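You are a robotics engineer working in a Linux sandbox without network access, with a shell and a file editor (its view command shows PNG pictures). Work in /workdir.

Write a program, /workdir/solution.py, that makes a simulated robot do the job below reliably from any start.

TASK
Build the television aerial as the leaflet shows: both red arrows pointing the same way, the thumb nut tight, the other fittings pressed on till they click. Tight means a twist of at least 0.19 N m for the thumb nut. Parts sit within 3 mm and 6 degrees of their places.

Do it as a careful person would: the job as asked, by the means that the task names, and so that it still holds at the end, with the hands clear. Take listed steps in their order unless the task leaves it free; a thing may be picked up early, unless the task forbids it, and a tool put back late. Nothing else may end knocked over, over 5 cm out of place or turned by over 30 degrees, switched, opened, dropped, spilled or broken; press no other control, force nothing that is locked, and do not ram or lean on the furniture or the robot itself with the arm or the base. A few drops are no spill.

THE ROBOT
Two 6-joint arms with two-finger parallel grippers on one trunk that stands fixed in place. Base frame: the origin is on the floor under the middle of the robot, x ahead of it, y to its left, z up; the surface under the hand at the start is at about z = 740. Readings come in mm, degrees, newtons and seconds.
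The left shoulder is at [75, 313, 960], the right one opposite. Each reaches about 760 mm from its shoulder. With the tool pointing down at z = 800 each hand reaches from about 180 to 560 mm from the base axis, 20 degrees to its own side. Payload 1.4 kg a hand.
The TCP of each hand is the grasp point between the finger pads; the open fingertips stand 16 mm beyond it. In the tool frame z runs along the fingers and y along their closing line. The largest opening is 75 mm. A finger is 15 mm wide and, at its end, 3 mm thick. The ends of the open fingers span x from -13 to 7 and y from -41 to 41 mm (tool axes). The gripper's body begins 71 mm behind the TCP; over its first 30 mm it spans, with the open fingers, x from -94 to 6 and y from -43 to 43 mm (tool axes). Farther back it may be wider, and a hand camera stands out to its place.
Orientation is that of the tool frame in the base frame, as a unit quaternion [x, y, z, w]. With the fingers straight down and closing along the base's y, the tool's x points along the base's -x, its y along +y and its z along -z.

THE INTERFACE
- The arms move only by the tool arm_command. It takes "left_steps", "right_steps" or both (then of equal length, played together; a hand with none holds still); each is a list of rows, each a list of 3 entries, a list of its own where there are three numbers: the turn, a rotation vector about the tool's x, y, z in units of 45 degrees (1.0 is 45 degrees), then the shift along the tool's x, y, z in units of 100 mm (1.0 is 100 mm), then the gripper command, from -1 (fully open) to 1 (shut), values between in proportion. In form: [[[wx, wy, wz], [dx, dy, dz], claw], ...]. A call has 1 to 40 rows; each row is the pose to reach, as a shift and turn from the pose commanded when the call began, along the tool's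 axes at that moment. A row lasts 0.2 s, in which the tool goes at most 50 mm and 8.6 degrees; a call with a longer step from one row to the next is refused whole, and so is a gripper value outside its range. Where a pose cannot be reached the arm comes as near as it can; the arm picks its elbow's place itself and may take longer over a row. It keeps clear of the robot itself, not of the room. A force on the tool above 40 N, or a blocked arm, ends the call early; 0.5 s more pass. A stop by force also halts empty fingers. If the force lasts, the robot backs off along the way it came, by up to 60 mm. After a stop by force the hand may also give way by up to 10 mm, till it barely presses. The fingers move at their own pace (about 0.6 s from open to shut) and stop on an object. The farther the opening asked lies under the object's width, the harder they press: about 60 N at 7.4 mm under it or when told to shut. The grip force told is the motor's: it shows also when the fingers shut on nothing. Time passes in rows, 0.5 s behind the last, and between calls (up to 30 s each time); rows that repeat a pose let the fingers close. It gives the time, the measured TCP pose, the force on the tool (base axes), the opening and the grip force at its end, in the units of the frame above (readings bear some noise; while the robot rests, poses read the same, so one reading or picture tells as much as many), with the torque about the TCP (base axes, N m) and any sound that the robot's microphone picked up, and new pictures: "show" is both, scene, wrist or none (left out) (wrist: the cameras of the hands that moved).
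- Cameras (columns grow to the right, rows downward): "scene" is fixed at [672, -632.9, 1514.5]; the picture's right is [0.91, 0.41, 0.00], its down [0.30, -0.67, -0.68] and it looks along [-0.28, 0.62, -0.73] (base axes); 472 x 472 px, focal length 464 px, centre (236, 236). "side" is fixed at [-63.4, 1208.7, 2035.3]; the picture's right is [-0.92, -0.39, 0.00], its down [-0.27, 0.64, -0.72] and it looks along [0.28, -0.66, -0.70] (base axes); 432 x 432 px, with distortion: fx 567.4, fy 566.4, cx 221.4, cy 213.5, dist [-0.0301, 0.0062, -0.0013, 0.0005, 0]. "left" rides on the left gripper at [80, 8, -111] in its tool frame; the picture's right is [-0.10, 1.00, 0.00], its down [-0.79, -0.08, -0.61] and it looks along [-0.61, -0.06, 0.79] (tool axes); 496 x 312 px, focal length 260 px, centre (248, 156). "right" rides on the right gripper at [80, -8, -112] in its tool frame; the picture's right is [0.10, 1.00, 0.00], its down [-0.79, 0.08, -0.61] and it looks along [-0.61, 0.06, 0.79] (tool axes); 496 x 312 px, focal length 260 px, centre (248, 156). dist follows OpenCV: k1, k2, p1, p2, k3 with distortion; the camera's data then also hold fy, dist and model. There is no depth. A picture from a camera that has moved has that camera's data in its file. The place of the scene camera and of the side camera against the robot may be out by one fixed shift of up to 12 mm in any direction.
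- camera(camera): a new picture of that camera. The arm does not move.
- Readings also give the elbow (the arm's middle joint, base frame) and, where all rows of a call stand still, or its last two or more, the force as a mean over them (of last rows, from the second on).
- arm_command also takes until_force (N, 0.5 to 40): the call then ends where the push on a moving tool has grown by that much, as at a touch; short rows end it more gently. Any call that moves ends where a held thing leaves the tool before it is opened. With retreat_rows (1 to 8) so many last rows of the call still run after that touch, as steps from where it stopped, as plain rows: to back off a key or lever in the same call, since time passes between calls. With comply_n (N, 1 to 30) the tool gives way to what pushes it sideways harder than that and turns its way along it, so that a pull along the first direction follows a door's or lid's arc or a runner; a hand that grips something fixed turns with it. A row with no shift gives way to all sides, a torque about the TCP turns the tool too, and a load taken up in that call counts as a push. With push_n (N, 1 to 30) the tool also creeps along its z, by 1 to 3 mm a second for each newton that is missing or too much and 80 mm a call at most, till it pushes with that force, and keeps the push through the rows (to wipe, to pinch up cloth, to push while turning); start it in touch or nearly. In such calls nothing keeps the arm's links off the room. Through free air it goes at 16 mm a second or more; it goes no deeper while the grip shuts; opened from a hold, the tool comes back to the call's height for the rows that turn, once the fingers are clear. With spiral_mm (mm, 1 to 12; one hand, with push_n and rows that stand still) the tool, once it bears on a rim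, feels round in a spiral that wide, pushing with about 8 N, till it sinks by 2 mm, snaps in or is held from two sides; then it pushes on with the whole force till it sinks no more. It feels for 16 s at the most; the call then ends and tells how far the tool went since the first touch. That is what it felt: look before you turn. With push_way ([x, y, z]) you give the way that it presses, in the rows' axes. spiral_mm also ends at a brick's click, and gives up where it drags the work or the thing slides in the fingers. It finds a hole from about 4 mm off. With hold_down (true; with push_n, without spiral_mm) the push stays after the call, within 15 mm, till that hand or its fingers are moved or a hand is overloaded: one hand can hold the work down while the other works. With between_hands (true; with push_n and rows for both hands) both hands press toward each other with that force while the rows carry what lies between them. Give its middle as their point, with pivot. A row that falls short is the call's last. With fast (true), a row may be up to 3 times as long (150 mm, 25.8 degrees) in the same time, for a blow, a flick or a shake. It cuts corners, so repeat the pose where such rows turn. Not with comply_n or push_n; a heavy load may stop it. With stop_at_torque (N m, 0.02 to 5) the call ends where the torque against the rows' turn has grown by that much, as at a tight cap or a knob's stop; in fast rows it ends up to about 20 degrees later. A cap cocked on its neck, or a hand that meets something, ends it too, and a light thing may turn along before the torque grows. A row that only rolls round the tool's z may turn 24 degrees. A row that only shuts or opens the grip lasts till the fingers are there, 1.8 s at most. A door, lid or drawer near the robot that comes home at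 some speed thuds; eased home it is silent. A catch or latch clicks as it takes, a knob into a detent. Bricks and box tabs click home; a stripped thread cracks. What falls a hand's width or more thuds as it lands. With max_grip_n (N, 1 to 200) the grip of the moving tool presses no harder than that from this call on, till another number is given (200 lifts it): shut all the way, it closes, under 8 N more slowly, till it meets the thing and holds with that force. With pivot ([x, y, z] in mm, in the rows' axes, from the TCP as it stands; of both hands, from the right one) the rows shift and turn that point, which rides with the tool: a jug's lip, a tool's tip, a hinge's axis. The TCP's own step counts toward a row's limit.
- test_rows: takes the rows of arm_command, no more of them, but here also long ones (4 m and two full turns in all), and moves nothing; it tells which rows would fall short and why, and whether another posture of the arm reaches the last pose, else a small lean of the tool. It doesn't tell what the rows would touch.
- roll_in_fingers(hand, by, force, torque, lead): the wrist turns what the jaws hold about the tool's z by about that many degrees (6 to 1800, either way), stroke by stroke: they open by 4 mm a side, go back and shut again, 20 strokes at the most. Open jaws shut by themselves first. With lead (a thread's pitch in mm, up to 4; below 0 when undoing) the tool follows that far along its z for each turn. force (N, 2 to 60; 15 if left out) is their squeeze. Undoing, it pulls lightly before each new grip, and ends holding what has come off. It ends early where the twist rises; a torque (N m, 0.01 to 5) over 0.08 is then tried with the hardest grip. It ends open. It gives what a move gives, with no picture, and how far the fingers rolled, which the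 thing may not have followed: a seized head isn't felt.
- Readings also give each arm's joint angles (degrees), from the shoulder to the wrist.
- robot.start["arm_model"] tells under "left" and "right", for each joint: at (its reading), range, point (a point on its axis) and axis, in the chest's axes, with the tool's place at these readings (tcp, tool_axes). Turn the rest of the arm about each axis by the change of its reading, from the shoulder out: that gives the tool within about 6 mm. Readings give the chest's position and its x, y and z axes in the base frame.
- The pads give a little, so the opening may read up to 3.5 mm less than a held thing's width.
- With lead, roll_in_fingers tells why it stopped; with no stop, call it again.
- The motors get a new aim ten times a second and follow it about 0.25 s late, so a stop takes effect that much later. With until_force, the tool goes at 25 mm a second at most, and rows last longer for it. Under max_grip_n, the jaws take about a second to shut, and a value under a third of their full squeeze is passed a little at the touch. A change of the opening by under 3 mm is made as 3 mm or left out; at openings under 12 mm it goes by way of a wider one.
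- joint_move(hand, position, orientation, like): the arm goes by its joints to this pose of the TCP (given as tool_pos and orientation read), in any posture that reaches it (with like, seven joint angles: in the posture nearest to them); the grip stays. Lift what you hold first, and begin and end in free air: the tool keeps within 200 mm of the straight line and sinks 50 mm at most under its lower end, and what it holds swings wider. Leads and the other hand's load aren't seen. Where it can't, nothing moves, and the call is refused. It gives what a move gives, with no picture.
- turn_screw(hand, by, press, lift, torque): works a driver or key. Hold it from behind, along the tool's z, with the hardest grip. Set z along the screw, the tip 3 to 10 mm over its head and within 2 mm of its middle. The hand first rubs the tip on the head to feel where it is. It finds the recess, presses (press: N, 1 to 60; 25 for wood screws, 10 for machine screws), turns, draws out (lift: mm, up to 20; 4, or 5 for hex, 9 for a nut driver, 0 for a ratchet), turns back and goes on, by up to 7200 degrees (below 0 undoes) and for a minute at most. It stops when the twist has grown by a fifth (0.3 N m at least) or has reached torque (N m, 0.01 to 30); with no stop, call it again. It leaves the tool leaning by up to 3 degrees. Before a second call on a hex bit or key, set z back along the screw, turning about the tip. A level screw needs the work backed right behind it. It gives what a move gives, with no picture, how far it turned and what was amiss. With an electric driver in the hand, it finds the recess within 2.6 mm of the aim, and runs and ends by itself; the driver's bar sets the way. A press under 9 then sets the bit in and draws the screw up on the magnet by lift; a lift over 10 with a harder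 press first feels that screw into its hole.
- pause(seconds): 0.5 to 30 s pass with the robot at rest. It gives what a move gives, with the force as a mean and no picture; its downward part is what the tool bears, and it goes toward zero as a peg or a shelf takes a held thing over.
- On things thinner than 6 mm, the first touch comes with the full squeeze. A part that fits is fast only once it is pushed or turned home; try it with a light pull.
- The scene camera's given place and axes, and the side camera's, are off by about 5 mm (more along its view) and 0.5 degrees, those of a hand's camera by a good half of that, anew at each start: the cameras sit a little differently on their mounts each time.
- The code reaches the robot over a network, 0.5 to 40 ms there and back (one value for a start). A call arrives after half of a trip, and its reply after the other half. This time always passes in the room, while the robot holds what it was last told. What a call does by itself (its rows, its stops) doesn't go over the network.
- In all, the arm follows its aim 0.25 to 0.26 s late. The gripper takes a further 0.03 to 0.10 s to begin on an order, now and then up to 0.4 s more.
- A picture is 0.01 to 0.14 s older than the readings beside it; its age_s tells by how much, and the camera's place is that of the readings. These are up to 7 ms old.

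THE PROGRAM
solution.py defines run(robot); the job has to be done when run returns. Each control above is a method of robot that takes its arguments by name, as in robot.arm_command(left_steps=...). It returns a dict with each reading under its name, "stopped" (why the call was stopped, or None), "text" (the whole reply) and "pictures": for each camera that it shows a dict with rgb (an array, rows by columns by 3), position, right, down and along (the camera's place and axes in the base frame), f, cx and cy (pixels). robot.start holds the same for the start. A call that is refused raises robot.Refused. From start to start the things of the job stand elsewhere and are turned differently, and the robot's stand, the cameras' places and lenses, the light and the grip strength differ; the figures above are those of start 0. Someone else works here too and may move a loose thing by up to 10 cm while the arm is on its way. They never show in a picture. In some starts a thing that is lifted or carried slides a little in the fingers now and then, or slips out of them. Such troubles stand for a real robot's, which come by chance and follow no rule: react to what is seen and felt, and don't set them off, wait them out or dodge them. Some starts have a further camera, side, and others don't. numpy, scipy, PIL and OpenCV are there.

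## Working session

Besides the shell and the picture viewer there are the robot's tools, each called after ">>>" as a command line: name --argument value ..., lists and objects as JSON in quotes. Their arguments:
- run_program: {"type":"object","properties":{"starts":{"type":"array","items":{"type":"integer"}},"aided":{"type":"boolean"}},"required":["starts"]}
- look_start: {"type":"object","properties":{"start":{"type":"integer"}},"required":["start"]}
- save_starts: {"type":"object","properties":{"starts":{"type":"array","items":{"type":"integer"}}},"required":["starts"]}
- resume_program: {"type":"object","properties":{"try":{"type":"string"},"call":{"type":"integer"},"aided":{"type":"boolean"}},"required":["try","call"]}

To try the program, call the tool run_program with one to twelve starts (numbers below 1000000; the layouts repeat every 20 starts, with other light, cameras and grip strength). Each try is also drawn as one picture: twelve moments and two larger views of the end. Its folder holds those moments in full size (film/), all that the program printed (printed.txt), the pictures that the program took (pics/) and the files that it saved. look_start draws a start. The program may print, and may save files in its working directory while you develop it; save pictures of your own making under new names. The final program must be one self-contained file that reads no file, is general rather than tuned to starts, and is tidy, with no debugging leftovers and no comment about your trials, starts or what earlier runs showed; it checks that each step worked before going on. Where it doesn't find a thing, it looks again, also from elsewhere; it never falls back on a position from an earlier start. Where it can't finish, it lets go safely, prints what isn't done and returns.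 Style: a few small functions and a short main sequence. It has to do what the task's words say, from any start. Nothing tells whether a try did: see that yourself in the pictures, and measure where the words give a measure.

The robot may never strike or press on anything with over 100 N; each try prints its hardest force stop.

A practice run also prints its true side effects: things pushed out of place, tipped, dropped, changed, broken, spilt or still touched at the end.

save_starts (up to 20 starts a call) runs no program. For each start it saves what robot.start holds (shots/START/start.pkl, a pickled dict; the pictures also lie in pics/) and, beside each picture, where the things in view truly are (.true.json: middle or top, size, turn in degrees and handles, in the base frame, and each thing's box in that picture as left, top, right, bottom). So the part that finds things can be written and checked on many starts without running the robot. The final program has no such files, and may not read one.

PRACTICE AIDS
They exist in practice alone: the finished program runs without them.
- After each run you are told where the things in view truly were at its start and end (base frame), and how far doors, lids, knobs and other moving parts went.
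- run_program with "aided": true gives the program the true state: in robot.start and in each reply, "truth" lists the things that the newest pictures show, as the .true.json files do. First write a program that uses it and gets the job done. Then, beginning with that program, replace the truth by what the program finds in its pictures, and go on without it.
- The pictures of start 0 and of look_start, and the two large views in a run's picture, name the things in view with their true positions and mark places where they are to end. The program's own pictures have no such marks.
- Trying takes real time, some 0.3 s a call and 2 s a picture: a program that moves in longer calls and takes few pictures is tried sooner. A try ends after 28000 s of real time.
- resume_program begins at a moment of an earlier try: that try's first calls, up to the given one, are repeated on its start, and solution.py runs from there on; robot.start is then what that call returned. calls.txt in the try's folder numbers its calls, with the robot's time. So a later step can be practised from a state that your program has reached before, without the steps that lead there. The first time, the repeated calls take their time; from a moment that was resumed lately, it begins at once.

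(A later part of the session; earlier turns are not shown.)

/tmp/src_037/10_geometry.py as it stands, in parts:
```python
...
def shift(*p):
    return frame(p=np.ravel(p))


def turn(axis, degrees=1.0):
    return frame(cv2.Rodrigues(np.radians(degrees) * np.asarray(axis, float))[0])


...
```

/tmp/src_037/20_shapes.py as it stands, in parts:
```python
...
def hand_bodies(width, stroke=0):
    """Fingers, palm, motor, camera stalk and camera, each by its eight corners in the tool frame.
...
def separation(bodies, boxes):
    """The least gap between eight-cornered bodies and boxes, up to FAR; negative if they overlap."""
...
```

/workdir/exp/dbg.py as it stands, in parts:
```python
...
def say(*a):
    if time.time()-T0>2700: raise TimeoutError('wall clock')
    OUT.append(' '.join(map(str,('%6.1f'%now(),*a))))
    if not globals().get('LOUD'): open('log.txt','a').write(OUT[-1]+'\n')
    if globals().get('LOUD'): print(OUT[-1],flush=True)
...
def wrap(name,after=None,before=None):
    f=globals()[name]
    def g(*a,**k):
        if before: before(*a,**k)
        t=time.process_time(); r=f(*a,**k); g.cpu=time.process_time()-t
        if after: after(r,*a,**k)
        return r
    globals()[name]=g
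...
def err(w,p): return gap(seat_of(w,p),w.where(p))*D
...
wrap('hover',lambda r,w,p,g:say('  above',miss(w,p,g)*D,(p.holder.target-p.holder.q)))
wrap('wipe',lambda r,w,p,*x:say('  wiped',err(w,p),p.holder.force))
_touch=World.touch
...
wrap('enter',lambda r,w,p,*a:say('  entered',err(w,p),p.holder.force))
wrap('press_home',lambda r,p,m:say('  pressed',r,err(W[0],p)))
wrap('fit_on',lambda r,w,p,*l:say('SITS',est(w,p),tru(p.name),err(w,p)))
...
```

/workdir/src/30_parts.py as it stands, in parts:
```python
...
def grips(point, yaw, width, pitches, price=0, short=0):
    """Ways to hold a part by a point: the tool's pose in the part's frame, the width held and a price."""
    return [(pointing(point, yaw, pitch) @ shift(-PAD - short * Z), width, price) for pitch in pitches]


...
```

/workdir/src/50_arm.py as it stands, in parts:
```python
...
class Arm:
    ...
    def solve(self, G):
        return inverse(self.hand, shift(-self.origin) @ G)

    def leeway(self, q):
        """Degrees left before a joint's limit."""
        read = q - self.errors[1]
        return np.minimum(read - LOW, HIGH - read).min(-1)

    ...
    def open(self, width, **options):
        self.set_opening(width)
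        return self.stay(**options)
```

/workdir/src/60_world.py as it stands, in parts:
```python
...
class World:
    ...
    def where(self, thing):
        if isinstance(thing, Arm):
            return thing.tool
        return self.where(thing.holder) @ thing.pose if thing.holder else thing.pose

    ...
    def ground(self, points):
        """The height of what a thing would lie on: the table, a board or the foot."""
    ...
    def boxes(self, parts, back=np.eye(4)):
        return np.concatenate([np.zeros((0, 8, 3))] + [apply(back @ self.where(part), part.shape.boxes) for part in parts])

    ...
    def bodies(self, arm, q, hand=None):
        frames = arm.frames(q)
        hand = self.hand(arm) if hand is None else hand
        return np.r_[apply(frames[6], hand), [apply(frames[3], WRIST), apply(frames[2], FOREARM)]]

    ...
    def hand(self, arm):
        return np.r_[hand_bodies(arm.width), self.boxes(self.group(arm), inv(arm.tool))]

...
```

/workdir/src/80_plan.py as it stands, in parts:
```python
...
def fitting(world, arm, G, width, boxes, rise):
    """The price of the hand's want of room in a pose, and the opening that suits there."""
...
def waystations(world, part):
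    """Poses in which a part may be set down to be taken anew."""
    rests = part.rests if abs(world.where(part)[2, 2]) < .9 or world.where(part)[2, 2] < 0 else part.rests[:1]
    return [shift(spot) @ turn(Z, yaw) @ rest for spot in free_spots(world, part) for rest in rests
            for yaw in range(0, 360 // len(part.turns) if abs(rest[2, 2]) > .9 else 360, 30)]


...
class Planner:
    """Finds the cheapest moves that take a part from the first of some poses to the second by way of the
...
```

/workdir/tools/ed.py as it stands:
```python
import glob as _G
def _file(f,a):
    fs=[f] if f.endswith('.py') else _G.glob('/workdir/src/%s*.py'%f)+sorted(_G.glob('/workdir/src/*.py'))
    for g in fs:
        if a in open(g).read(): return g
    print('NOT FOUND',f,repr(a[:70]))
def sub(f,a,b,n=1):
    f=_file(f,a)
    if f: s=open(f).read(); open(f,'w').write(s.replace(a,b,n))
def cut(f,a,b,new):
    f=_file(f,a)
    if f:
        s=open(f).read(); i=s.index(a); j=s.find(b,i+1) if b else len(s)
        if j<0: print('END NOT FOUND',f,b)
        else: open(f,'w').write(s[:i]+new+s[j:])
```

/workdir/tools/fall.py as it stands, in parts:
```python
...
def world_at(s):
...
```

```bash
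cd /workdir && cat > tools/fq.py <<'E'
# fq.py start:part:rest:x:y:yaw ... : why can't it be taken
exec(open('/workdir/tools/fall.py').read().split("if __name__")[0])
for arg in sys.argv[1:]:
    s,name,k,x,y,yaw=arg.split(':')
    for w,p in world_at(int(s)):
        if p.name==name: break
    xy=np.array([float(x),float(y),0]); xy[2]=w.ground(xy); p.pose=shift(xy)@turn(Z,float(yaw))@p.rests[int(k)]
    P=Planner(w,p,[w.where(p),w.where(p.base)@p.seat]+waystations(w,p)); print(arg,xy,len(P.ways),'of',len(p.ways),P.prices.shape); n=0
    for arm,o,k in sorted(np.argwhere(P.prices[0,0]<1e3),key=lambda i:P.prices[0,0][tuple(i)]):
        a=w.arms[arm]; G=P.poses[0,o]@P.grips[k]; wd=P.ways[k][1]; Q=a.solve(np.array([G,G@shift(0,0,-45),shift(0,0,26)@G])); h=hand_bodies(wd,7)
        if n<14: n+=1; print('  ',a.hand[0],wd,G[:3,2].round(1),round(P.prices[0,0,arm,o,k]),np.round(fitting(w,a,G,wd,P.boxes[arm],26)[0]),'lee%.0f'%a.leeway(Q).min(),np.array([separation(B[None],P.boxes[arm]) for B in w.bodies(a,Q[0],h)]).round().astype(int),(P.prices[1,:,arm,:,k].min(1)<1e3).sum())
    print(P.solve()[1],len(P.openings))
E
python tools/fq.py 27:reflector:1:432:-225:61 27:reflector:1:447:-170:-115 21:red:1:474:206:-38 24:white:1:452:261:62
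```

```text
Traceback (most recent call last):
  File "/workdir/tools/fq.py", line 2, in <module>
    exec(open('/workdir/tools/fall.py').read().split("if __name__")[0])
    ~~~~^^^^^^^^^^^^^^^^^^^^^^^^^^^^^^^^^^^^^^^^^^^^^^^^^^^^^^^^^^^^^^^
  File "<string>", line 2
    exec(open('/workdir/tools/p.py').read().split("
                                                  ^
SyntaxError: unterminated string literal (detected at line 2)
```

```bash
cd /workdir && sed -i 's/split("if __name__")\[0\])$/rsplit("if __name__",1)[0])/' tools/fq.py && python tools/fq.py 27:reflector:1:432:-225:61 27:reflector:1:447:-170:-115 21:red:1:474:206:-38 24:white:1:452:261:62
```

```text
27:reflector:1:432:-225:61 [ 432. -225.  740.] 47 of 56 (2, 290, 2, 2, 47)
   r 15 [ 0.  0. -1.] 0 inf lee36 [  3  29  40   3  29  40   7 -36  20  40   2  40] 114
   r 15 [-0.1 -0.2 -1. ] 1 inf lee23 [  2  24  19   2  24  31   7 -42  18  40  -9  40] 143
   r 15 [ 0.1  0.2 -1. ] 1 inf lee48 [  2  28  32   2  28  40  -2 -19  20  40  16  40] 119
   r 15 [ 0.2  0.3 -0.9] 3 inf lee60 [  1  26  20   1  26  38 -10   1  36  40  25  40] 119
   r 15 [ 0.2  0.4 -0.9] 6 inf lee58 [  1  23   9   1  23  30 -14   2  40  29  35  40] 113
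   r 15 [ 0.3  0.6 -0.8] 11 inf lee50 [  0  20   2   0  20  40 -14  10  37   3  40  40] 104
   r 15 [-0.2 -0.3 -0.9] 13 inf lee6 [  1  18  11   1  18  22   5 -32   2  29 -23  40] 161
inf 7
27:reflector:1:447:-170:-115 [ 447. -170.  740.] 47 of 56 (2, 290, 2, 2, 47)
   r 15 [-0.  0. -1.] 0 inf lee39 [  3  29  40   3  29  40   7 -31  11  40   2  40] 115
   r 15 [-0.1 -0.2 -1. ] 1 inf lee27 [  2  24  27   2  24  32   7 -40  13  40 -10  40] 112
   r 15 [ 0.1  0.2 -1. ] 1 inf lee50 [  2  28  26   2  28  40  -8 -13  23  40  15  40] 135
   r 15 [ 0.1  0.3 -0.9] 3 inf lee60 [  1  26  13   1  26  37 -20  -8  40  40  29  40] 137
   r 15 [-0.1 -0.3 -0.9] 3 inf lee13 [  1  18  11   1  18  12  10 -36   4  38 -26  40] 102
   r 15 [ 0.2  0.5 -0.9] 6 inf lee55 [  1  23   3   1  23  30 -26   3  40  29  40  40] 136
   r 15 [ 0.3  0.6 -0.8] 11 inf lee49 [  0  20  -4   0  20  31 -17  17  37  10  40  40] 135
inf 7
21:red:1:474:206:-38 [474. 206. 740.] 53 of 53 (2, 386, 2, 6, 53)
   l 24 [ 0.  0. -1.] 0 inf lee34 [ 4 31 40  4 31 39  5 -3 25 40 21 40] 97
   l 24 [-0.1 -0.2 -1. ] 1 inf lee21 [ 3 23 40  3 23 40  6  0 15 40 22 40] 100
   l 24 [ 0.1  0.2 -1. ] 1 inf lee44 [ 3 29 40  3 29 26 -8 -3 38 40 31 40] 90
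   l 20 [ 0.3 -0.3 -0.9] 4 inf lee64 [  8  29   1   8  32   1 -25   9  40  40  40  40] 90
   l 24 [ 0.3  0.3 -0.9] 4 inf lee48 [  2  26  40   2  26  10 -19   7  40  40  32  40] 88
   l 20 [ 0.4 -0.3 -0.8] 7 inf lee52 [  7  26  -5   7  29  14 -12  23  40  40  40  40] 122
   l 24 [ 0.3  0.4 -0.8] 8 inf lee44 [  2  23  40   2  23  -1 -16  15  40  40  28  40] 84
   l 24 [ 0.3  0.4 -0.8] 10 inf lee20 [ 2 -9 -8  2 10 13 -6 29 40 27 -3 40] 60
   l 24 [ 0.4  0.5 -0.8] 11 inf lee42 [  1  21  40   1  21  -4 -11  20  40  26  23  40] 84
   l 24 [ 0.3  0.3 -0.9] 11 inf lee18 [ 2  0  4  2 16 31  4 40 40 19 -2 40] 86
   l 20 [ 0.5 -0.4 -0.7] 12 25.0 lee42 [ 6 25  8  6 25 30  6 39 40 25 40 40] 119
   l 24 [ 0.1  0.2 -1. ] 14 35.0 lee14 [ 3 14 21  3 23 40  9 33 26  6 10 40] 101
   l 24 [-0.3 -0.3 -0.9] 17 inf lee5 [ 2 16 31  2 16 31 12 22 15 30 40 40] 86
   l 24 [ 0. -0. -1.] 20 inf lee9 [ 4 28 35  4 31 40  5 22 15 28 21 40] 97
337.045983510466 84
24:white:1:452:261:62 [452. 261. 740.] 53 of 53 (2, 386, 2, 6, 53)
   l 24 [ 0.  0. -1.] 0 inf lee36 [  4  16 -10   4  31  17 -13 -15 -11 -13 -13  40] 96
   l 24 [ 0.2 -0.1 -1. ] 1 inf lee56 [  3  29   6   3  29  32   3 -28 -11  11   3  40] 95
   l 24 [-0.2  0.1 -1. ] 2 inf lee12 [  3   0 -22   3  19   5 -32 -16  -6 -11 -50  14] 102
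   l 20 [ 0.2  0.4 -0.9] 4 inf lee22 [  8   2  11   8   3  11   6 -36  -3  11 -19  40] 165
   l 20 [-0.2 -0.4 -0.9] 4 inf lee16 [ 8 19 31  8  5 -6 -7 10 10 -2 -9 30] 166
   l 20 [ 0.2  0.4 -0.9] 4 inf lee44 [  8  29   9   8  32  36 -25 -19  -1 -10   8  40] 100
   l 24 [ 0.4 -0.2 -0.9] 4 inf lee54 [  2  26  26   2  26  30   0 -29  -5  40  -2  40] 99
   l 20 [ 0.3  0.5 -0.8] 7 inf lee26 [  7  -8  -8   7  -7  -8  -9 -24  -1  -2 -25  23] 170
   l 20 [ 0.3  0.5 -0.8] 7 inf lee40 [  7  26  -5   7  29  30 -28 -28  -1 -11  -1  40] 151
   l 24 [ 0.5 -0.3 -0.8] 8 inf lee43 [  2  23  24   2  23  21  -7 -29   3  34  -6  40] 97
   l 24 [ 0.6 -0.3 -0.8] 11 inf lee36 [  1  21  23   1  21  18  -9 -29  11  18 -14  40] 93
   l 20 [ 0.3  0.6 -0.7] 12 inf lee34 [  6  24 -10   6  22  22 -29 -23   0 -11 -13  40] 147
   l 20 [-0.3 -0.5 -0.8] 17 inf lee4 [  7  11  12   7   3 -17 -22  10  18  -1   7  13] 172
inf 13
```

```bash
cd /workdir && cat > /tmp/e2.py <<'E'
exec(open('/workdir/tools/ed.py').read())
f='/workdir/exp/dbg.py'
sub(f,"wrap('wipe',lambda r,w,p,*x:say('  wiped',err(w,p),p.holder.force))","wrap('goes_in',None,lambda w,p,*x:say('  wiped',err(w,p),p.holder.force))")
sub(f,"wrap('press_home',lambda r,p,m:","wrap('press_home',lambda r,w,p:")
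E
python /tmp/e2.py; cat tools/sum.py; time (timeout 570 ./par tools/p.py $(seq 20 39))
```

```text
import sys,glob,re,numpy as np
pat=sys.argv[1]
names='mast knob boom washer nut dipole reflector lid red orange yellow green blue purple white'.split()
R={n:[] for n in names}
for d in sorted(glob.glob('/workdir/runs/%s*/log.txt'%pat)):
    cur=None
    for l in open(d):
        w=l.split()
        if len(w)>2 and w[1]=='plan': cur=w[2]; ee=None; wipes=0; kind=w[4]
        if cur is None: continue
        m=re.search(r'array\(\[([^\]]*)\]\),\)',l)
        if m and 'load' in l: ee=[float(x) for x in m.group(1).split(',')]
        if 'wiped' in l: wipes+=1
        if 'entered' in l:
            z=float(re.search(r'\[([^\]]*)\]',l).group(1).split()[2])
            R[cur].append('%s:w%d z%.0f%s'%(d.split('start')[1].split('/')[0],wipes,z,'(%.0f %.0f %.0f)'%tuple(ee) if ee and len(sys.argv)>2 else '')); wipes=0
for n in names:
    if R[n] and (len(sys.argv)<3 or n in sys.argv[2:]): print(n,' | '.join(R[n]).replace('-0 ','0 '))
0 22s mas:R10>10 R20(440,25,66) kno:R22>10 boo:L0>0 was:R15>15 nut:R20>20 dip:R0>0 ref:R20>20 lid:R10>10 red:L20>20 ora:L20>20 yel:L10>10 gre:L0>0(384,397)L41>33y(329,255)L10>10 blu:L10>10 pur:L10>10 whi:L41>24y(373,387)L33>42y(373,399)L10>10
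2 21s mas:R30>29 L29(470,25,42) L20(430,25,78) kno:R0>0 boo:L10>10 was:R15>15 nut:R40>40 dip:R10>10 ref:R20>20 lid:R10>10 red:L20>20 ora:L20>20 yel:L10>10 gre:L13>13(345,296)L33>57y blu:L10>10 pur:L10>10 whi:L42>33y(383,366)L10>10
4 27s mas:R10>10 L0(360,130,-294) kno:R10>10 boo:L0>0 was:L0>0 nut:L29>29 dip:R0>0 ref:R10>10 lid:R10>10 red:L24>50y(310,481)L0>0 ora:L0>0y yel:L32>42y(438,369)L10>10 gre:L24>50y(282,453)L0>0 blu:L0>0 pur:L0>0 whi:L24>24y(260,443)L42>48y
6 29s mas:L30>29 L0(400,85,66) kno:R40>29(330,-284)R0>0 boo:L0>0 was:L16>15 nut:L30>29 dip:R0>0 ref:R10>10 lid:R10>10 red:L10>10 ora:L10>10 yel:L10>10 gre:L10>10 blu:L10>10 pur:L10>10 whi:L45>24y(300,448)L42>48y
8 17s mas:R10>10 L0(330,25,90) kno:R21>30 boo:R0>0 was:R0>0 nut:R0>0 dip:R0>0 ref:R10>10 lid:R20>20 red:L10>10 ora:L10>10 yel:L0>0 gre:L0>0 blu:L30>30y pur:L0>0 whi:L2>50y(334,323)L0>0
10 18s mas:R0>0 R0(370,-5,54) kno:R0>0 boo:L0>0 was:R0>0 nut:R0>0 dip:R0>0 ref:R10>10 lid:R0>0 red:L10>10 ora:L10>10 yel:L10>10 gre:L10>10 blu:L14>14y pur:L10>10 whi:L21>24y(330,349)L42>48y
12 16s mas:R10>10 L20(400,10,54) kno:R0>0 boo:L0>0 was:R8>8 nut:R10>10 dip:R0>0 ref:R10>10 lid:R0>0 red:L10>10 ora:L10>10 yel:L10>10 gre:L10>10 blu:L10>10 pur:L10>10 whi:L0>0(345,328)L42>48y
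14 25s mas:L40>40 L20(460,25,78) kno:R23>10 boo:L0>0 was:R24>24 nut:R40>40 dip:R10>10 ref:R20>20 lid:R10>10 red:L29>29 ora:L20>20 yel:L20>20 gre:L10>10 blu:L10>10 pur:L10>10 whi:L25>25(393,372)L32>42y(378,422)L10>10
16 13s mas:L40>40 L20(440,70,66) kno:R0>0 boo:L0>0 was:R24>24 nut:R29>29 dip:R10>10 ref:R20>20 lid:R10>10 red:L10>10 ora:L10>10 yel:L10>10 gre:L10>10 blu:L10>10 pur:L10>10 whi:L24>24y(369,459)L42>48y
18 19s mas:R0>0 L10(350,25,66) kno:R29>29 boo:L7>7 was:R0>0 nut:R0>0 dip:R0>0 ref:R10>10 lid:R0>0 red:L10>10 ora:L10>10 yel:L0>0 gre:L0>0 blu:L14>14y pur:L0>0 whi:L0>0
1 19s mas:L40>40 L20(490,25,78) kno:R10>10 boo:L10>10 was:R24>24 nut:R29>29 dip:R10>10 ref:R29>29 lid:R10>10 red:L41>33y(415,250)L29>29 ora:L29>29 yel:L20>20 gre:L20>20 blu:L20>20 pur:L20>20 whi:L40>40(426,400)L41>33y(415,390)L20>20
3 24s mas:R0>0 R0(360,-20,54) kno:R0>0 boo:L0>0 was:R0>0 nut:R0>0 dip:R0>0 ref:R10>10 lid:R10>10 red:L10>10 ora:L10>10 yel:L0>0(284,93)L41>33y(256,153)L10>10 gre:L10>10 blu:L10>10 pur:L10>10 whi:L10>10
5 30s mas:R10>10 R10(400,-5,66) kno:R3>29 boo:L0>0 was:R7>7 nut:R10>10 dip:R10>10 ref:R10>10 lid:R0>0 red:L20>20 ora:L10>10 yel:L10>10 gre:L10>10 blu:L24>50y(316,297)L10>10 pur:L10>10 whi:L0>0(396,357)L32>42y(384,357)L10>10
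7 34s mas:R40>40 L20(450,10,78) kno:R40>29(443,-164)R0>0 boo:L0>0 was:R8>8 nut:R20>20 dip:R10>10 ref:R20>20 lid:R10>10 red:L29>29 ora:L20>20 yel:L33>42y(355,263)L20>20 gre:L20>20 blu:L2>17y(361,282)L42>48y pur:L10>10 whi:L32>42y(387,331)L10>10
9 25s mas:R10>10 L0(360,-20,54) kno:R10>10 boo:L0>0 was:R0>0 nut:R0>0 dip:R0>0 ref:R10>10 lid:R0>0 red:L10>10 ora:L14>42y(321,225)R32>42y(389,-338)R0>0 yel:L0>0y gre:L10>10 blu:L33>42y(377,209)L10>10 pur:L41>33y(385,305)L10>10 whi:L10>10
11 13s mas:L40>40 L10(484,74,78) L20(460,25,78) kno:R0>0 boo:L0>0 was:R24>24 nut:R29>29 dip:R10>10 ref:R20>20 lid:R10>10 red:L29>29 ora:L20>20 yel:L20>20 gre:L10>10 blu:L10>10 pur:L10>10 whi:L40>40(398,345)L41>33y(387,339)L10>10
13 13s mas:R30>29 L29(440,-20,66) kno:R0>0 boo:L10>10 was:R8>8 nut:R20>20 dip:R10>10 ref:R20>20 lid:R10>10 red:L29>29 ora:L20>20 yel:L20>20 gre:L20>20 blu:L20>20 pur:L20>20 whi:L21>42y(347,272)L33>42y(377,219)L20>20
15 28s mas:R0>0(429,-87)L29>29 L29(480,10,78) kno:R0>0 boo:L10>10 was:R24>24 nut:R29>29 dip:R10>10 ref:R29>29 lid:R10>10 red:L29>29 ora:L37>45y(386,-233)R24>50y(417,-359)R20>20 yel:L20>20 gre:L0>0(431,350)L41>33y(421,356)L20>20 blu:L24>50y(413,288)L20>20 pur:L20>20 whi:L24>24y(373,372)L33>42y(413,288)L10>10
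17 28s mas:R10>10 R10(480,-70,-255) R20(440,10,78) kno:R0>0 boo:L0>0 was:R16>15 nut:R20>20 dip:R10>10 ref:R20>20 lid:R10>10 red:L29>29y ora:L0>0(430,231)L41>33y(342,219)L20>20 yel:L24>50y(374,315)L10>10 gre:L20>20 blu:L23>12(374,303)L42>48y pur:L20>20 whi:L15>15y
19 60s mas:R10>10 L0(360,-20,54) kno:R18>30(283,-172)R0>0 boo:L7>7 was:R0>0 nut:R0>0 dip:R0>0 ref:R10>10 lid:R0>0 red:L10>10 ora:L10>10 yel:L10>10 gre:L10>10 blu:L23>23y(325,350)L32>42y(407,323)L10>10 pur:L0>0(383,223)L32>42y(387,307)L10>10 whi:L10>10
real	4m43.945s
user	8m2.386s
sys	0m7.683s
```

```bash
cd /workdir && ./mk dbg r1 && python -m pyflakes solution.py 2>/dev/null | head
```

```text
(no output)
```

>>> run_program --starts '[26,27,29,30,31,32,33,34]' --aided true

```text
start 26: the program ran to its end; ended at 1100 s after 467 calls; force stops 0; side effects: none; picture: runs/039_start26/film.png
truly, at the start (base frame, mm): aerial foot middle [452.0, 180.0, 759.0], turned 176.0 degrees; aerial boom middle [264.0, 116.0, 749.0], turned -86.0 degrees; thick washer middle [286.0, -168.0, 750.0], turned 89.0 degrees; aerial mast middle [346.0, -139.0, 815.0], turned -91.0 degrees; gain knob middle [340.0, -351.0, 752.0], turned 90.0 degrees; thumb nut middle [284.0, -228.0, 755.0], turned 89.0 degrees; reflector grid middle [520.0, -223.0, 797.0], turned -1.0 degrees; loop dipole middle [440.0, -221.0, 760.0], turned -1.0 degrees; dipole lid middle [376.0, -234.0, 754.0], turned -124.0 degrees; director rod middle [335.0, 429.0, 760.0], turned 1.0 degrees; director rod middle [461.0, 432.0, 760.0], turned 1.0 degrees; director rod middle [293.0, 428.0, 760.0], turned 1.0 degrees; director rod middle [419.0, 431.0, 760.0], turned 1.0 degrees; director rod middle [251.0, 427.0, 760.0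], turned 1.0 degrees; director rod middle [377.0, 430.0, 760.0], turned 1.0 degrees; director rod middle [535.0, 502.0, 751.0], turned -27.0 degrees
truly, at the end (base frame, mm): aerial foot middle [396.0, 92.0, 759.0], turned 67.0 degrees; aerial boom middle [398.0, 95.0, 868.0], turned 67.0 degrees; thick washer middle [396.0, 92.0, 873.0], turned 109.0 degrees; aerial mast middle [396.0, 92.0, 815.0], turned 68.0 degrees; gain knob middle [386.0, 29.0, 776.0], turned -23.0 degrees; thumb nut middle [396.0, 92.0, 882.0], turned -178.0 degrees; reflector grid middle [326.0, -71.0, 919.0], turned 66.0 degrees; loop dipole middle [346.0, -25.0, 882.0], turned -114.0 degrees; dipole lid middle [346.0, -25.0, 897.0], turned -114.0 degrees; director rod middle [364.0, 17.0, 882.0], turned -113.0 degrees; director rod middle [378.0, 50.0, 882.0], turned -112.0 degrees; director rod middle [369.0, 426.0, 758.0], turned -178.0 degrees; director rod middle [419.0, 431.0, 760.0], turned 1.0 degrees; director rod middle [251.0, 427.0, 760.0], turned 1.0 degrees; director rod middle [394.0, 431.0, 755.0], turned -177.0 degrees; director rod middle [535.0, 502.0, 751.0], turned -29.0 degrees
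Trying again: the yellow has slipped
Trying again: no way was found to move the yellow
Trying again: no way was found to move the yellow
Trying again: no way was found to move the yellow
Trying again: no way was found to move the yellow
Trying again: no way was found to move the yellow
Trying again: no way was found to move the yellow
Trying again: no way was found to move the yellow
Trying again: no way was found to move the yellow
Trying again: no way was found to move the yellow
Trying again: no way was found to move the yellow
Trying again: no way was found to move the yellow
Trouble('the yellow could not be put in place')
rss 416 MB cpu 205 s wall 774 s

start 27: the program ran to its end; ended at 1756 s after 690 calls; force stops 0; side effects: none; picture: runs/039_start27/film.png
truly, at the start (base frame, mm): aerial foot middle [487.0, 31.0, 759.0], turned 67.0 degrees; aerial boom middle [321.0, -43.0, 749.0], turned -89.0 degrees; thick washer middle [345.0, -400.0, 750.0], turned 76.0 degrees; aerial mast middle [380.0, -298.0, 815.0], turned -90.0 degrees; gain knob middle [270.0, -463.0, 752.0], turned 94.0 degrees; thumb nut middle [409.0, -346.0, 755.0], turned -14.0 degrees; reflector grid middle [555.0, -378.0, 797.0], turned 0.0 degrees; loop dipole middle [467.0, -420.0, 760.0], turned 176.0 degrees; dipole lid middle [397.0, -442.0, 754.0], turned 10.0 degrees; director rod middle [394.0, 297.0, 760.0], turned -8.0 degrees; director rod middle [519.0, 280.0, 760.0], turned -8.0 degrees; director rod middle [362.0, 349.0, 755.0], turned 178.0 degrees; director rod middle [477.0, 286.0, 760.0], turned -8.0 degrees; director rod middle [289.0, 334.0, 753.0], turned 172.0 degrees; director rod middle [435.0, 291.0, 760.0], turned -8.0 degrees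; director rod middle [611.0, 360.0, 747.0], turned -141.0 degrees
truly, at the end (base frame, mm): aerial foot middle [427.0, 32.0, 759.0], turned 103.0 degrees; aerial boom middle [426.0, 35.0, 868.0], turned 104.0 degrees; thick washer middle [427.0, 33.0, 873.0], turned 90.0 degrees; aerial mast middle [427.0, 32.0, 815.0], turned -76.0 degrees; gain knob middle [456.0, -25.0, 776.0], turned 87.0 degrees; thumb nut middle [427.0, 32.0, 882.0], turned 30.0 degrees; reflector grid middle [469.0, -141.0, 919.0], turned 104.0 degrees; loop dipole middle [457.0, -92.0, 882.0], turned -77.0 degrees; dipole lid middle [457.0, -92.0, 897.0], turned 103.0 degrees; director rod middle [446.0, -48.0, 882.0], turned -75.0 degrees; director rod middle [438.0, -13.0, 882.0], turned 104.0 degrees; director rod middle [416.0, 77.0, 882.0], turned -77.0 degrees; director rod middle [408.0, 111.0, 882.0], turned 103.0 degrees; director rod middle [289.0, 334.0, 753.0], turned 172.0 degrees; director rod middle [436.0, 291.0, 760.0], turned -8.0 degrees; director rod middle [611.0, 360.0, 747.0], turned -141.0 degrees
Trying again: the dipole has slipped
Trying again: the green isn't where it was
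Trying again: no free way for the right arm
Trying again: the green isn't where it was
Trying again: no free way for the right arm
Trying again: no free way for the right arm
Trying again: no way was found to move the blue
Trying again: no way was found to move the blue
Trying again: no way was found to move the blue
Trying again: no way was found to move the blue
Trying again: no way was found to move the blue
Trying again: no way was found to move the blue
Trying again: no way was found to move the blue
Trying again: no way was found to move the blue
Trying again: no way was found to move the blue
Trying again: no way was found to move the blue
Trying again: no way was found to move the blue
Trying again: no way was found to move the blue
Trouble('the blue could not be put in place')
rss 428 MB cpu 384 s wall 1182 s

start 29: the program ran to its end; ended at 2094 s after 1032 calls; force stops 0; side effects: none; picture: runs/039_start29/film.png
truly, at the start (base frame, mm): aerial foot middle [390.0, 62.0, 759.0], turned 48.0 degrees; aerial boom middle [223.0, 26.0, 749.0], turned -94.0 degrees; thick washer middle [315.0, -284.0, 750.0], turned 101.0 degrees; aerial mast middle [288.0, -243.0, 815.0], turned -89.0 degrees; gain knob middle [197.0, -447.0, 748.0], turned 7.0 degrees; thumb nut middle [255.0, -306.0, 755.0], turned 127.0 degrees; reflector grid middle [464.0, -321.0, 797.0], turned 1.0 degrees; loop dipole middle [384.0, -322.0, 760.0], turned 1.0 degrees; dipole lid middle [306.0, -386.0, 754.0], turned 107.0 degrees; director rod middle [297.0, 341.0, 760.0], turned -3.0 degrees; director rod middle [491.0, 325.0, 752.0], turned -4.0 degrees; director rod middle [255.0, 343.0, 760.0], turned -3.0 degrees; director rod middle [381.0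, 336.0, 760.0], turned -3.0 degrees; director rod middle [206.0, 383.0, 755.0], turned 44.0 degrees; director rod middle [425.0, 353.0, 755.0], turned 169.0 degrees; director rod middle [464.0, 332.0, 760.0], turned -3.0 degrees
truly, at the end (base frame, mm): aerial foot middle [352.0, -23.0, 759.0], turned 54.0 degrees; aerial boom middle [354.0, -20.0, 867.0], turned 55.0 degrees; thick washer middle [352.0, -23.0, 872.0], turned -58.0 degrees; aerial mast middle [352.0, -23.0, 815.0], turned -126.0 degrees; gain knob middle [328.0, -82.0, 776.0], turned -95.0 degrees; thumb nut middle [352.0, -23.0, 882.0], turned 87.0 degrees; reflector grid middle [249.0, -168.0, 919.0], turned 55.0 degrees; loop dipole middle [278.0, -127.0, 882.0], turned -126.0 degrees; dipole lid middle [278.0, -127.0, 897.0], turned -126.0 degrees; director rod middle [305.0, -90.0, 882.0], turned -125.0 degrees; director rod middle [326.0, -60.0, 882.0], turned -125.0 degrees; director rod middle [379.0, 15.0, 882.0], turned -125.0 degrees; director rod middle [399.0, 43.0, 882.0], turned -126.0 degrees; director rod middle [420.0, 72.0, 882.0], turned 55.0 degrees; director rod middle [440.0, 100.0, 882.0], turned 54.0 degrees; director rod middle [460.0, 129.0, 882.0], turned -125.0 degrees
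Trying again: the lid doesn't go in
Trying again: the lid doesn't go in
Trying again: the lid doesn't go in
Trying again: something is in the way of the lid
Trying again: no free way for the left arm
rss 404 MB cpu 217 s wall 1361 s

start 30: the program ran to its end; ended at 2140 s after 744 calls; force stops 0; side effects: none; picture: runs/039_start30/film.png
truly, at the start (base frame, mm): aerial foot middle [360.0, -71.0, 759.0], turned 80.0 degrees; aerial boom middle [216.0, 18.0, 749.0], turned -82.0 degrees; thick washer middle [307.0, -312.0, 750.0], turned 25.0 degrees; aerial mast middle [280.0, -248.0, 815.0], turned -90.0 degrees; gain knob middle [219.0, -321.0, 756.0], turned -83.0 degrees; thumb nut middle [221.0, -268.0, 755.0], turned 36.0 degrees; reflector grid middle [455.0, -328.0, 797.0], turned 0.0 degrees; loop dipole middle [375.0, -328.0, 760.0], turned 0.0 degrees; dipole lid middle [316.0, -369.0, 754.0], turned -67.0 degrees; director rod middle [285.0, 332.0, 760.0], turned -2.0 degrees; director rod middle [411.0, 326.0, 760.0], turned -2.0 degrees; director rod middle [243.0, 333.0, 760.0], turned -2.0 degrees; director rod middle [369.0, 328.0, 760.0], turned -2.0 degrees; director rod middle [201.0, 335.0, 760.0], turned -2.0 degrees; director rod middle [327.0, 330.0, 760.0], turned -2.0 degrees; director rod middle [491.0, 377.0, 748.0], turned -20.0 degrees
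truly, at the end (base frame, mm): aerial foot middle [375.0, 16.0, 759.0], turned 128.0 degrees; aerial boom middle [374.0, 19.0, 868.0], turned 127.0 degrees; thick washer middle [375.0, 16.0, 873.0], turned 3.0 degrees; aerial mast middle [376.0, 16.0, 815.0], turned -53.0 degrees; gain knob middle [425.0, -24.0, 776.0], turned -78.0 degrees; thumb nut middle [376.0, 16.0, 882.0], turned -125.0 degrees; reflector grid middle [482.0, -126.0, 919.0], turned 126.0 degrees; loop dipole middle [452.0, -86.0, 882.0], turned 127.0 degrees; dipole lid middle [452.0, -86.0, 897.0], turned 127.0 degrees; director rod middle [425.0, -49.0, 882.0], turned 127.0 degrees; director rod middle [403.0, -21.0, 882.0], turned 127.0 degrees; director rod middle [348.0, 53.0, 882.0], turned 127.0 degrees; director rod middle [327.0, 81.0, 882.0], turned 128.0 degrees; director rod middle [306.0, 109.0, 882.0], turned 126.0 degrees; director rod middle [285.0, 137.0, 882.0], turned 127.0 degrees; director rod middle [383.0, 364.0, 755.0], turned 61.0 degrees
Trying again: no way was found to move the white
Trying again: no way was found to move the white
Trying again: no way was found to move the white
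Trying again: no way was found to move the white
Trying again: no way was found to move the white
Trying again: no way was found to move the white
Trying again: no way was found to move the white
Trying again: no way was found to move the white
Trying again: no way was found to move the white
Trying again: no way was found to move the white
Trying again: the white was not found
Trouble('the white could not be put in place')
rss 316 MB cpu 466 s wall 1329 s

start 31: the program ran to its end; ended at 1240 s after 618 calls; force stops 0; side effects: none; picture: runs/039_start31/film.png
truly, at the start (base frame, mm): aerial foot middle [476.0, 138.0, 759.0], turned -88.0 degrees; aerial boom middle [339.0, 58.0, 749.0], turned -86.0 degrees; thick washer middle [378.0, -241.0, 750.0], turned 108.0 degrees; aerial mast middle [380.0, -198.0, 815.0], turned -90.0 degrees; gain knob middle [358.0, -370.0, 756.0], turned -152.0 degrees; thumb nut middle [339.0, -324.0, 755.0], turned -76.0 degrees; reflector grid middle [555.0, -278.0, 797.0], turned 0.0 degrees; loop dipole middle [475.0, -278.0, 760.0], turned 0.0 degrees; dipole lid middle [390.0, -318.0, 754.0], turned 0.0 degrees; director rod middle [388.0, 382.0, 760.0], turned 6.0 degrees; director rod middle [514.0, 395.0, 760.0], turned 6.0 degrees; director rod middle [346.0, 377.0, 760.0], turned 6.0 degrees; director rod middle [472.0, 390.0, 760.0], turned 6.0 degrees; director rod middle [305.0, 373.0, 760.0], turned 6.0 degrees; director rod middle [430.0, 386.0, 760.0], turned 6.0 degrees; director rod middle [651.0, 437.0, 747.0], turned -45.0 degrees
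truly, at the end (base frame, mm): aerial foot middle [464.0, 24.0, 759.0], turned 80.0 degrees; aerial boom middle [465.0, 27.0, 868.0], turned 80.0 degrees; thick washer middle [464.0, 24.0, 873.0], turned -25.0 degrees; aerial mast middle [464.0, 24.0, 815.0], turned 80.0 degrees; gain knob middle [468.0, -40.0, 776.0], turned 154.0 degrees; thumb nut middle [464.0, 24.0, 882.0], turned -21.0 degrees; reflector grid middle [432.0, -151.0, 919.0], turned 80.0 degrees; loop dipole middle [441.0, -102.0, 882.0], turned -101.0 degrees; dipole lid middle [441.0, -102.0, 898.0], turned 79.0 degrees; director rod middle [449.0, -57.0, 882.0], turned -100.0 degrees; director rod middle [456.0, -21.0, 882.0], turned 80.0 degrees; director rod middle [472.0, 69.0, 882.0], turned -100.0 degrees; director rod middle [479.0, 104.0, 882.0], turned -101.0 degrees; director rod middle [485.0, 138.0, 882.0], turned 80.0 degrees; director rod middle [491.0, 173.0, 882.0], turned 79.0 degrees; director rod middle [498.0, 207.0, 882.0], turned 79.0 degrees
Trying again: the knob isn't home
Trying again: the lid isn't home
rss 262 MB cpu 145 s wall 918 s

start 32: the program ran to its end; ended at 1268 s after 613 calls; force stops 0; side effects: none; picture: runs/039_start32/film.png
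truly, at the start (base frame, mm): aerial foot middle [452.0, 12.0, 759.0], turned 57.0 degrees; aerial boom middle [263.0, 53.0, 749.0], turned -90.0 degrees; thick washer middle [285.0, -279.0, 750.0], turned 88.0 degrees; aerial mast middle [313.0, -192.0, 815.0], turned -91.0 degrees; gain knob middle [325.0, -374.0, 756.0], turned 153.0 degrees; thumb nut middle [343.0, -248.0, 755.0], turned -1.0 degrees; reflector grid middle [487.0, -276.0, 797.0], turned -1.0 degrees; loop dipole middle [407.0, -274.0, 760.0], turned -1.0 degrees; dipole lid middle [350.0, -311.0, 754.0], turned 85.0 degrees; director rod middle [319.0, 384.0, 760.0], turned -3.0 degrees; director rod middle [445.0, 377.0, 760.0], turned -3.0 degrees; director rod middle [277.0, 386.0, 760.0], turned -3.0 degrees; director rod middle [403.0, 379.0, 760.0], turned -3.0 degrees; director rod middle [235.0, 388.0, 760.0], turned -3.0 degrees; director rod middle [361.0, 381.0, 760.0], turned -3.0 degrees; director rod middle [506.0, 390.0, 755.0], turned 3.0 degrees
truly, at the end (base frame, mm): aerial foot middle [401.0, 13.0, 759.0], turned 68.0 degrees; aerial boom middle [402.0, 16.0, 868.0], turned 68.0 degrees; thick washer middle [401.0, 13.0, 873.0], turned -128.0 degrees; aerial mast middle [401.0, 13.0, 815.0], turned 68.0 degrees; gain knob middle [392.0, -50.0, 776.0], turned 85.0 degrees; thumb nut middle [401.0, 13.0, 882.0], turned 126.0 degrees; reflector grid middle [333.0, -151.0, 919.0], turned -112.0 degrees; loop dipole middle [352.0, -105.0, 882.0], turned -112.0 degrees; dipole lid middle [352.0, -105.0, 897.0], turned 68.0 degrees; director rod middle [370.0, -62.0, 882.0], turned -112.0 degrees; director rod middle [384.0, -29.0, 882.0], turned -112.0 degrees; director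 rod middle [419.0, 56.0, 882.0], turned -112.0 degrees; director rod middle [432.0, 88.0, 882.0], turned -112.0 degrees; director rod middle [445.0, 121.0, 882.0], turned -112.0 degrees; director rod middle [458.0, 153.0, 882.0], turned -112.0 degrees; director rod middle [472.0, 186.0, 882.0], turned 69.0 degrees
Trying again: the mast isn't where it was
Trying again: the mast isn't where it was
Trying again: the mast isn't where it was
rss 290 MB cpu 155 s wall 921 s

start 33: the program ran to its end; ended at 419 s after 157 calls; force stops 0; side effects: none; picture: runs/039_start33/film.png
truly, at the start (base frame, mm): aerial foot middle [510.0, -6.0, 759.0], turned 57.0 degrees; aerial boom middle [304.0, -61.0, 749.0], turned -88.0 degrees; thick washer middle [379.0, -395.0, 750.0], turned 71.0 degrees; aerial mast middle [395.0, -345.0, 815.0], turned -89.0 degrees; gain knob middle [306.0, -379.0, 756.0], turned 133.0 degrees; thumb nut middle [336.0, -436.0, 755.0], turned 91.0 degrees; reflector grid middle [571.0, -421.0, 797.0], turned 1.0 degrees; loop dipole middle [490.0, -478.0, 760.0], turned 17.0 degrees; dipole lid middle [407.0, -464.0, 754.0], turned 1.0 degrees; director rod middle [393.0, 249.0, 760.0], turned 0.0 degrees; director rod middle [519.0, 249.0, 760.0], turned 0.0 degrees; director rod middle [351.0, 249.0, 760.0], turned 0.0 degrees; director rod middle [477.0, 249.0, 760.0], turned 0.0 degrees; director rod middle [309.0, 250.0, 760.0], turned 0.0 degrees; director rod middle [435.0, 249.0, 760.0], turned 0.0 degrees; director rod middle [589.0, 236.0, 752.0], turned 0.0 degrees
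truly, at the end (base frame, mm): aerial foot middle [490.0, 11.0, 759.0], turned 52.0 degrees; aerial boom middle [323.0, -66.0, 751.0], turned 121.0 degrees; thick washer middle [379.0, -395.0, 750.0], turned 71.0 degrees; aerial mast middle [490.0, 11.0, 815.0], turned 52.0 degrees; gain knob middle [463.0, -47.0, 776.0], turned 64.0 degrees; thumb nut middle [336.0, -436.0, 755.0], turned 91.0 degrees; reflector grid middle [571.0, -421.0, 797.0], turned 1.0 degrees; loop dipole middle [490.0, -478.0, 760.0], turned 17.0 degrees; dipole lid middle [407.0, -464.0, 754.0], turned 1.0 degrees; director rod middle [393.0, 249.0, 760.0], turned 0.0 degrees; director rod middle [519.0, 249.0, 760.0], turned 0.0 degrees; director rod middle [351.0, 249.0, 760.0], turned 0.0 degrees; director rod middle [477.0, 249.0, 760.0], turned 0.0 degrees; director rod middle [309.0, 250.0, 760.0], turned 0.0 degrees; director rod middle [435.0, 249.0, 760.0], turned 0.0 degrees; director rod middle [589.0, 236.0, 752.0], turned 0.0 degrees
Trying again: the boom has slipped
Trying again: no way was found to move the boom
Trying again: no way was found to move the boom
Trying again: no way was found to move the boom
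Trying again: no way was found to move the boom
Trying again: no way was found to move the boom
Trying again: no way was found to move the boom
Trying again: no way was found to move the boom
Trying again: no way was found to move the boom
Trying again: no way was found to move the boom
Trying again: no way was found to move the boom
Trouble('the boom could not be put in place')
rss 268 MB cpu 151 s wall 389 s

start 34: the program ran to its end; ended at 1120 s after 532 calls; force stops 0; side effects: none; picture: runs/039_start34/film.png
truly, at the start (base frame, mm): aerial foot middle [493.0, 110.0, 759.0], turned 110.0 degrees; aerial boom middle [328.0, 63.0, 749.0], turned -82.0 degrees; thick washer middle [326.0, -308.0, 750.0], turned -56.0 degrees; aerial mast middle [376.0, -200.0, 815.0], turned -91.0 degrees; gain knob middle [281.0, -392.0, 753.0], turned 50.0 degrees; thumb nut middle [428.0, -217.0, 755.0], turned -145.0 degrees; reflector grid middle [550.0, -283.0, 797.0], turned -1.0 degrees; loop dipole middle [493.0, -271.0, 760.0], turned 177.0 degrees; dipole lid middle [385.0, -320.0, 754.0], turned -1.0 degrees; director rod middle [399.0, 395.0, 760.0], turned -1.0 degrees; director rod middle [525.0, 393.0, 760.0], turned -1.0 degrees; director rod middle [357.0, 396.0, 760.0], turned -1.0 degrees; director rod middle [483.0, 394.0, 760.0], turned -1.0 degrees; director rod middle [315.0, 397.0, 760.0], turned -1.0 degrees; director rod middle [441.0, 395.0, 760.0], turned -1.0 degrees; director rod middle [574.0, 447.0, 755.0], turned -58.0 degrees
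truly, at the end (base frame, mm): aerial foot middle [477.0, 25.0, 759.0], turned 80.0 degrees; aerial boom middle [478.0, 28.0, 868.0], turned 80.0 degrees; thick washer middle [477.0, 25.0, 873.0], turned -7.0 degrees; aerial mast middle [477.0, 25.0, 815.0], turned -100.0 degrees; gain knob middle [481.0, -39.0, 776.0], turned 121.0 degrees; thumb nut middle [477.0, 25.0, 882.0], turned -94.0 degrees; reflector grid middle [446.0, -151.0, 919.0], turned -100.0 degrees; loop dipole middle [455.0, -101.0, 882.0], turned 80.0 degrees; dipole lid middle [455.0, -101.0, 897.0], turned 80.0 degrees; director rod middle [463.0, -56.0, 882.0], turned -100.0 degrees; director rod middle [469.0, -21.0, 882.0], turned -99.0 degrees; director rod middle [485.0, 70.0, 882.0], turned -100.0 degrees; director rod middle [491.0, 104.0, 882.0], turned -100.0 degrees; director rod middle [497.0, 139.0, 882.0], turned -100.0 degrees; director rod middle [503.0, 173.0, 882.0], turned -100.0 degrees; director rod middle [509.0, 208.0, 882.0], turned 80.0 degrees
rss 300 MB cpu 155 s wall 852 s
```

```bash
cd /workdir && ./seg 26 "plan yellow" "XX" 190 | head -16; echo; ./seg 33 "plan boom" "XX" 190 | head -14; echo; ./seg 30 "SITS purple" "XX" 190 | head -16; echo; ./lg 27 1000 190 | grep -B6 -A3 "dipole has slipped"
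```

```text
 873.2 plan yellow left final 14 [30 30] [31 21 134 20 -9 -59] [-25 31 85 55 0 -1] cpu0.1
 877.8 see #112 yell0.57
 879.3 see #113 yell0.59
 883.0 hold 13.3 [-0.7 -0.5 0.8] [0 0.89 0.23 -0.04 -0 -0 ]
 885.5 load #114 yell0.66 [-0.22 -0.94 0.14 -2.72 0.59 0.01] 13.3
 888.3 ! left stopped in row 8 (left hand): the held thing left the tool; the commanded pose is now the measured one ['heard: thud'] False [-2.6 -0.4 -1.2] 0.0
 889.7 TROUBLE the yellow has slipped yellow(314 413 941 y-10 t2) T(369 426 758 y-178 t103 z748)
 908.1 examine True yellow(368 429 757 y-172 t105) T(369 426 758 y-178 t103 z748) #118 q0.56 lead2.07 odds1.7 n3
 908.1 TROUBLE no way was found to move the yellow yellow(368 429 757 y-172 t105) T(369 426 758 y-178 t103 z748)
 927.1 examine True yellow(368 429 757 y-172 t104) T(369 426 758 y-178 t103 z748) #121 q0.56 lead1.97 odds2.3 n3
 927.1 TROUBLE no way was found to move the yellow yellow(368 429 757 y-172 t104) T(369 426 758 y-178 t103 z748)
 948.5 examine True yellow(368 430 758 y9 t105) T(369 426 758 y-178 t103 z748) #124 q0.54 lead2.52 odds3.0 n3
 948.5 TROUBLE no way was found to move the yellow yellow(368 430 758 y9 t105) T(369 426 758 y-178 t103 z748)
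 966.9 examine True yellow(368 429 758 y9 t105) T(369 426 758 y-178 t103 z748) #127 q0.55 lead1.63 odds1.7 n3
 966.9 TROUBLE no way was found to move the yellow yellow(368 429 758 y9 t105) T(369 426 758 y-178 t103 z748)
 985.5 examine True yellow(368 429 757 y9 t104) T(369 426 758 y-178 t103 z748) #130 q0.53 lead2.45 odds3.2 n3

 237.2 plan boom right ('stage' array([339 -59 740]) np.float64(1.0)) 22 [38 38] [50 39 106 35 -0 -41] [34 37 111 33 0 94] cpu0.2
 243.9 see #35 foot0.69 boom0.74
 245.5 see #36 foot0.64 boom0.75
 249.2 hold 21.6 [-0.4 0.1 0 ] [-0.45 0 -0.86 0 0.64 -0 ]
 251.7 load #37 foot0.71 boom0.78 [0.16 0.04 0.78 0.71 0.04 0.19] 21.6
 260.3 load #38 foot0.66 boom0.74 [0.07 -0.09 0.82 0.23 0.49 0.1 ] 21.6
 269.7 examine True boom(336 -57 749 y121 t0) T(336 -59 749 y120 t0 z740) #39 q0.71 lead1.99 odds0.0 n1
 269.7 plan boom right final 22 [38 38] [33 36 111 31 -30 -87] [34 44 70 38 -10 -15] cpu0.1
 278.6 see #40 foot0.70 boom0.81
 280.2 see #41 foot0.62 boom0.81
 283.9 hold 21.6 [-0.2 -0.6 0.9] [0.36 0 0.55 0 0.11 -0 ]
 286.4 load #42 foot0.66 boom0.74 [-0.34 -0.09 0.27 -0.79 -0.08 0.07] 21.6
 288.7 ! right stopped in row 4 (right hand): the held thing left the tool; the commanded pose is now the measured one [] False [1.4 0.4 0.8] 0.0
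 290.0 TROUBLE the boom has slipped boom(339 -57 877 y120 t1) T(323 -66 751 y121 t90 z740)

1082.1 SITS purple(286 137 883 y126 t1) T(285 137 882 y127 t0 z870) [0.19 -0.01 -0.96 0.02 0.01 -0.09]
1110.5 examine False white:none T(490 377 748 y-21 t91 z735) #167 None
1136.5 examine False white:none T(490 377 748 y-21 t91 z735) #173 None
1162.4 examine True white(307 85 747 y-54 t13) T(490 377 748 y-21 t91 z735) #177 q0.49 lead1.10 odds0.0 n3
1162.4 TROUBLE no way was found to move the white white(307 85 747 y-54 t13) T(490 377 748 y-21 t91 z735)
1175.8 examine False white:none T(490 377 748 y-21 t91 z735) #179 None
1205.6 examine False white:none T(490 377 748 y-21 t91 z735) #184 None
1247.0 examine True white(430 -53 748 y-99 t99) T(490 377 748 y-21 t91 z735) #190 q0.59 lead1.55 odds0.0 n3
1247.0 TROUBLE no way was found to move the white white(430 -53 748 y-99 t99) T(490 377 748 y-21 t91 z735)
1252.0 examine False white:none T(490 377 748 y-21 t91 z735) #190 None
1273.1 examine False white:none T(490 377 748 y-21 t91 z735) #193 None
1303.1 examine False white:none T(490 377 748 y-21 t91 z735) #196 q0.50 lead1.43 odds0.0 n1
1321.7 examine False white:none T(490 377 748 y-21 t91 z735) #199 None
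1359.8 examine True white(559 -91 748 y45 t120) T(490 377 748 y-21 t91 z735) #204 q0.60 lead1.29 odds1.1 n3
1359.8 TROUBLE no way was found to move the white white(559 -91 748 y45 t120) T(490 377 748 y-21 t91 z735)
1377.5 examine True white(546 -72 748 y139 t15) T(490 377 748 y-21 t91 z735) #207 q0.57 lead1.22 odds-0.7 n3

 648.2 plan dipole right final 35.6 [51.6, 51.6] [-19. 44. 93. 40. 10. 74.] [28. 40. 70. 61. 2. 14.] cpu0.0
 656.7 see #84 dipo0.67
 658.1 see #85 dipo0.58
 661.9 hold 35.3 [0.2 0.8 0.3] [0. 0.25 -0.75 0.01 -0. -0. ]
 664.4 load #86 dipo0.43 [0.13 0.28 -0.31 -0.58 -0.79 -0.23] 35.3
 666.6 ! right stopped in row 6 (right hand): the held thing left the tool; the commanded pose is now the measured one ['heard: thud'] False [-0.8 0.3 -1.4] 0.0
 668.0 TROUBLE the dipole has slipped dipole(469 -418 931 y176 t2) T(471 -423 760 y176 t0 z748)
 675.6 examine True dipole(471 -421 760 y176 t0) T(471 -423 760 y176 t0 z748) #88 q0.71 lead1.97 odds0.0 n1
 675.6 plan dipole right final 35.6 [51.6, 51.6] [-15. 43. 95. 39. 20. 78.] [29. 30. 87. 44. 5. 15.] cpu0.0
 678.7 see #89 dipo0.65
```

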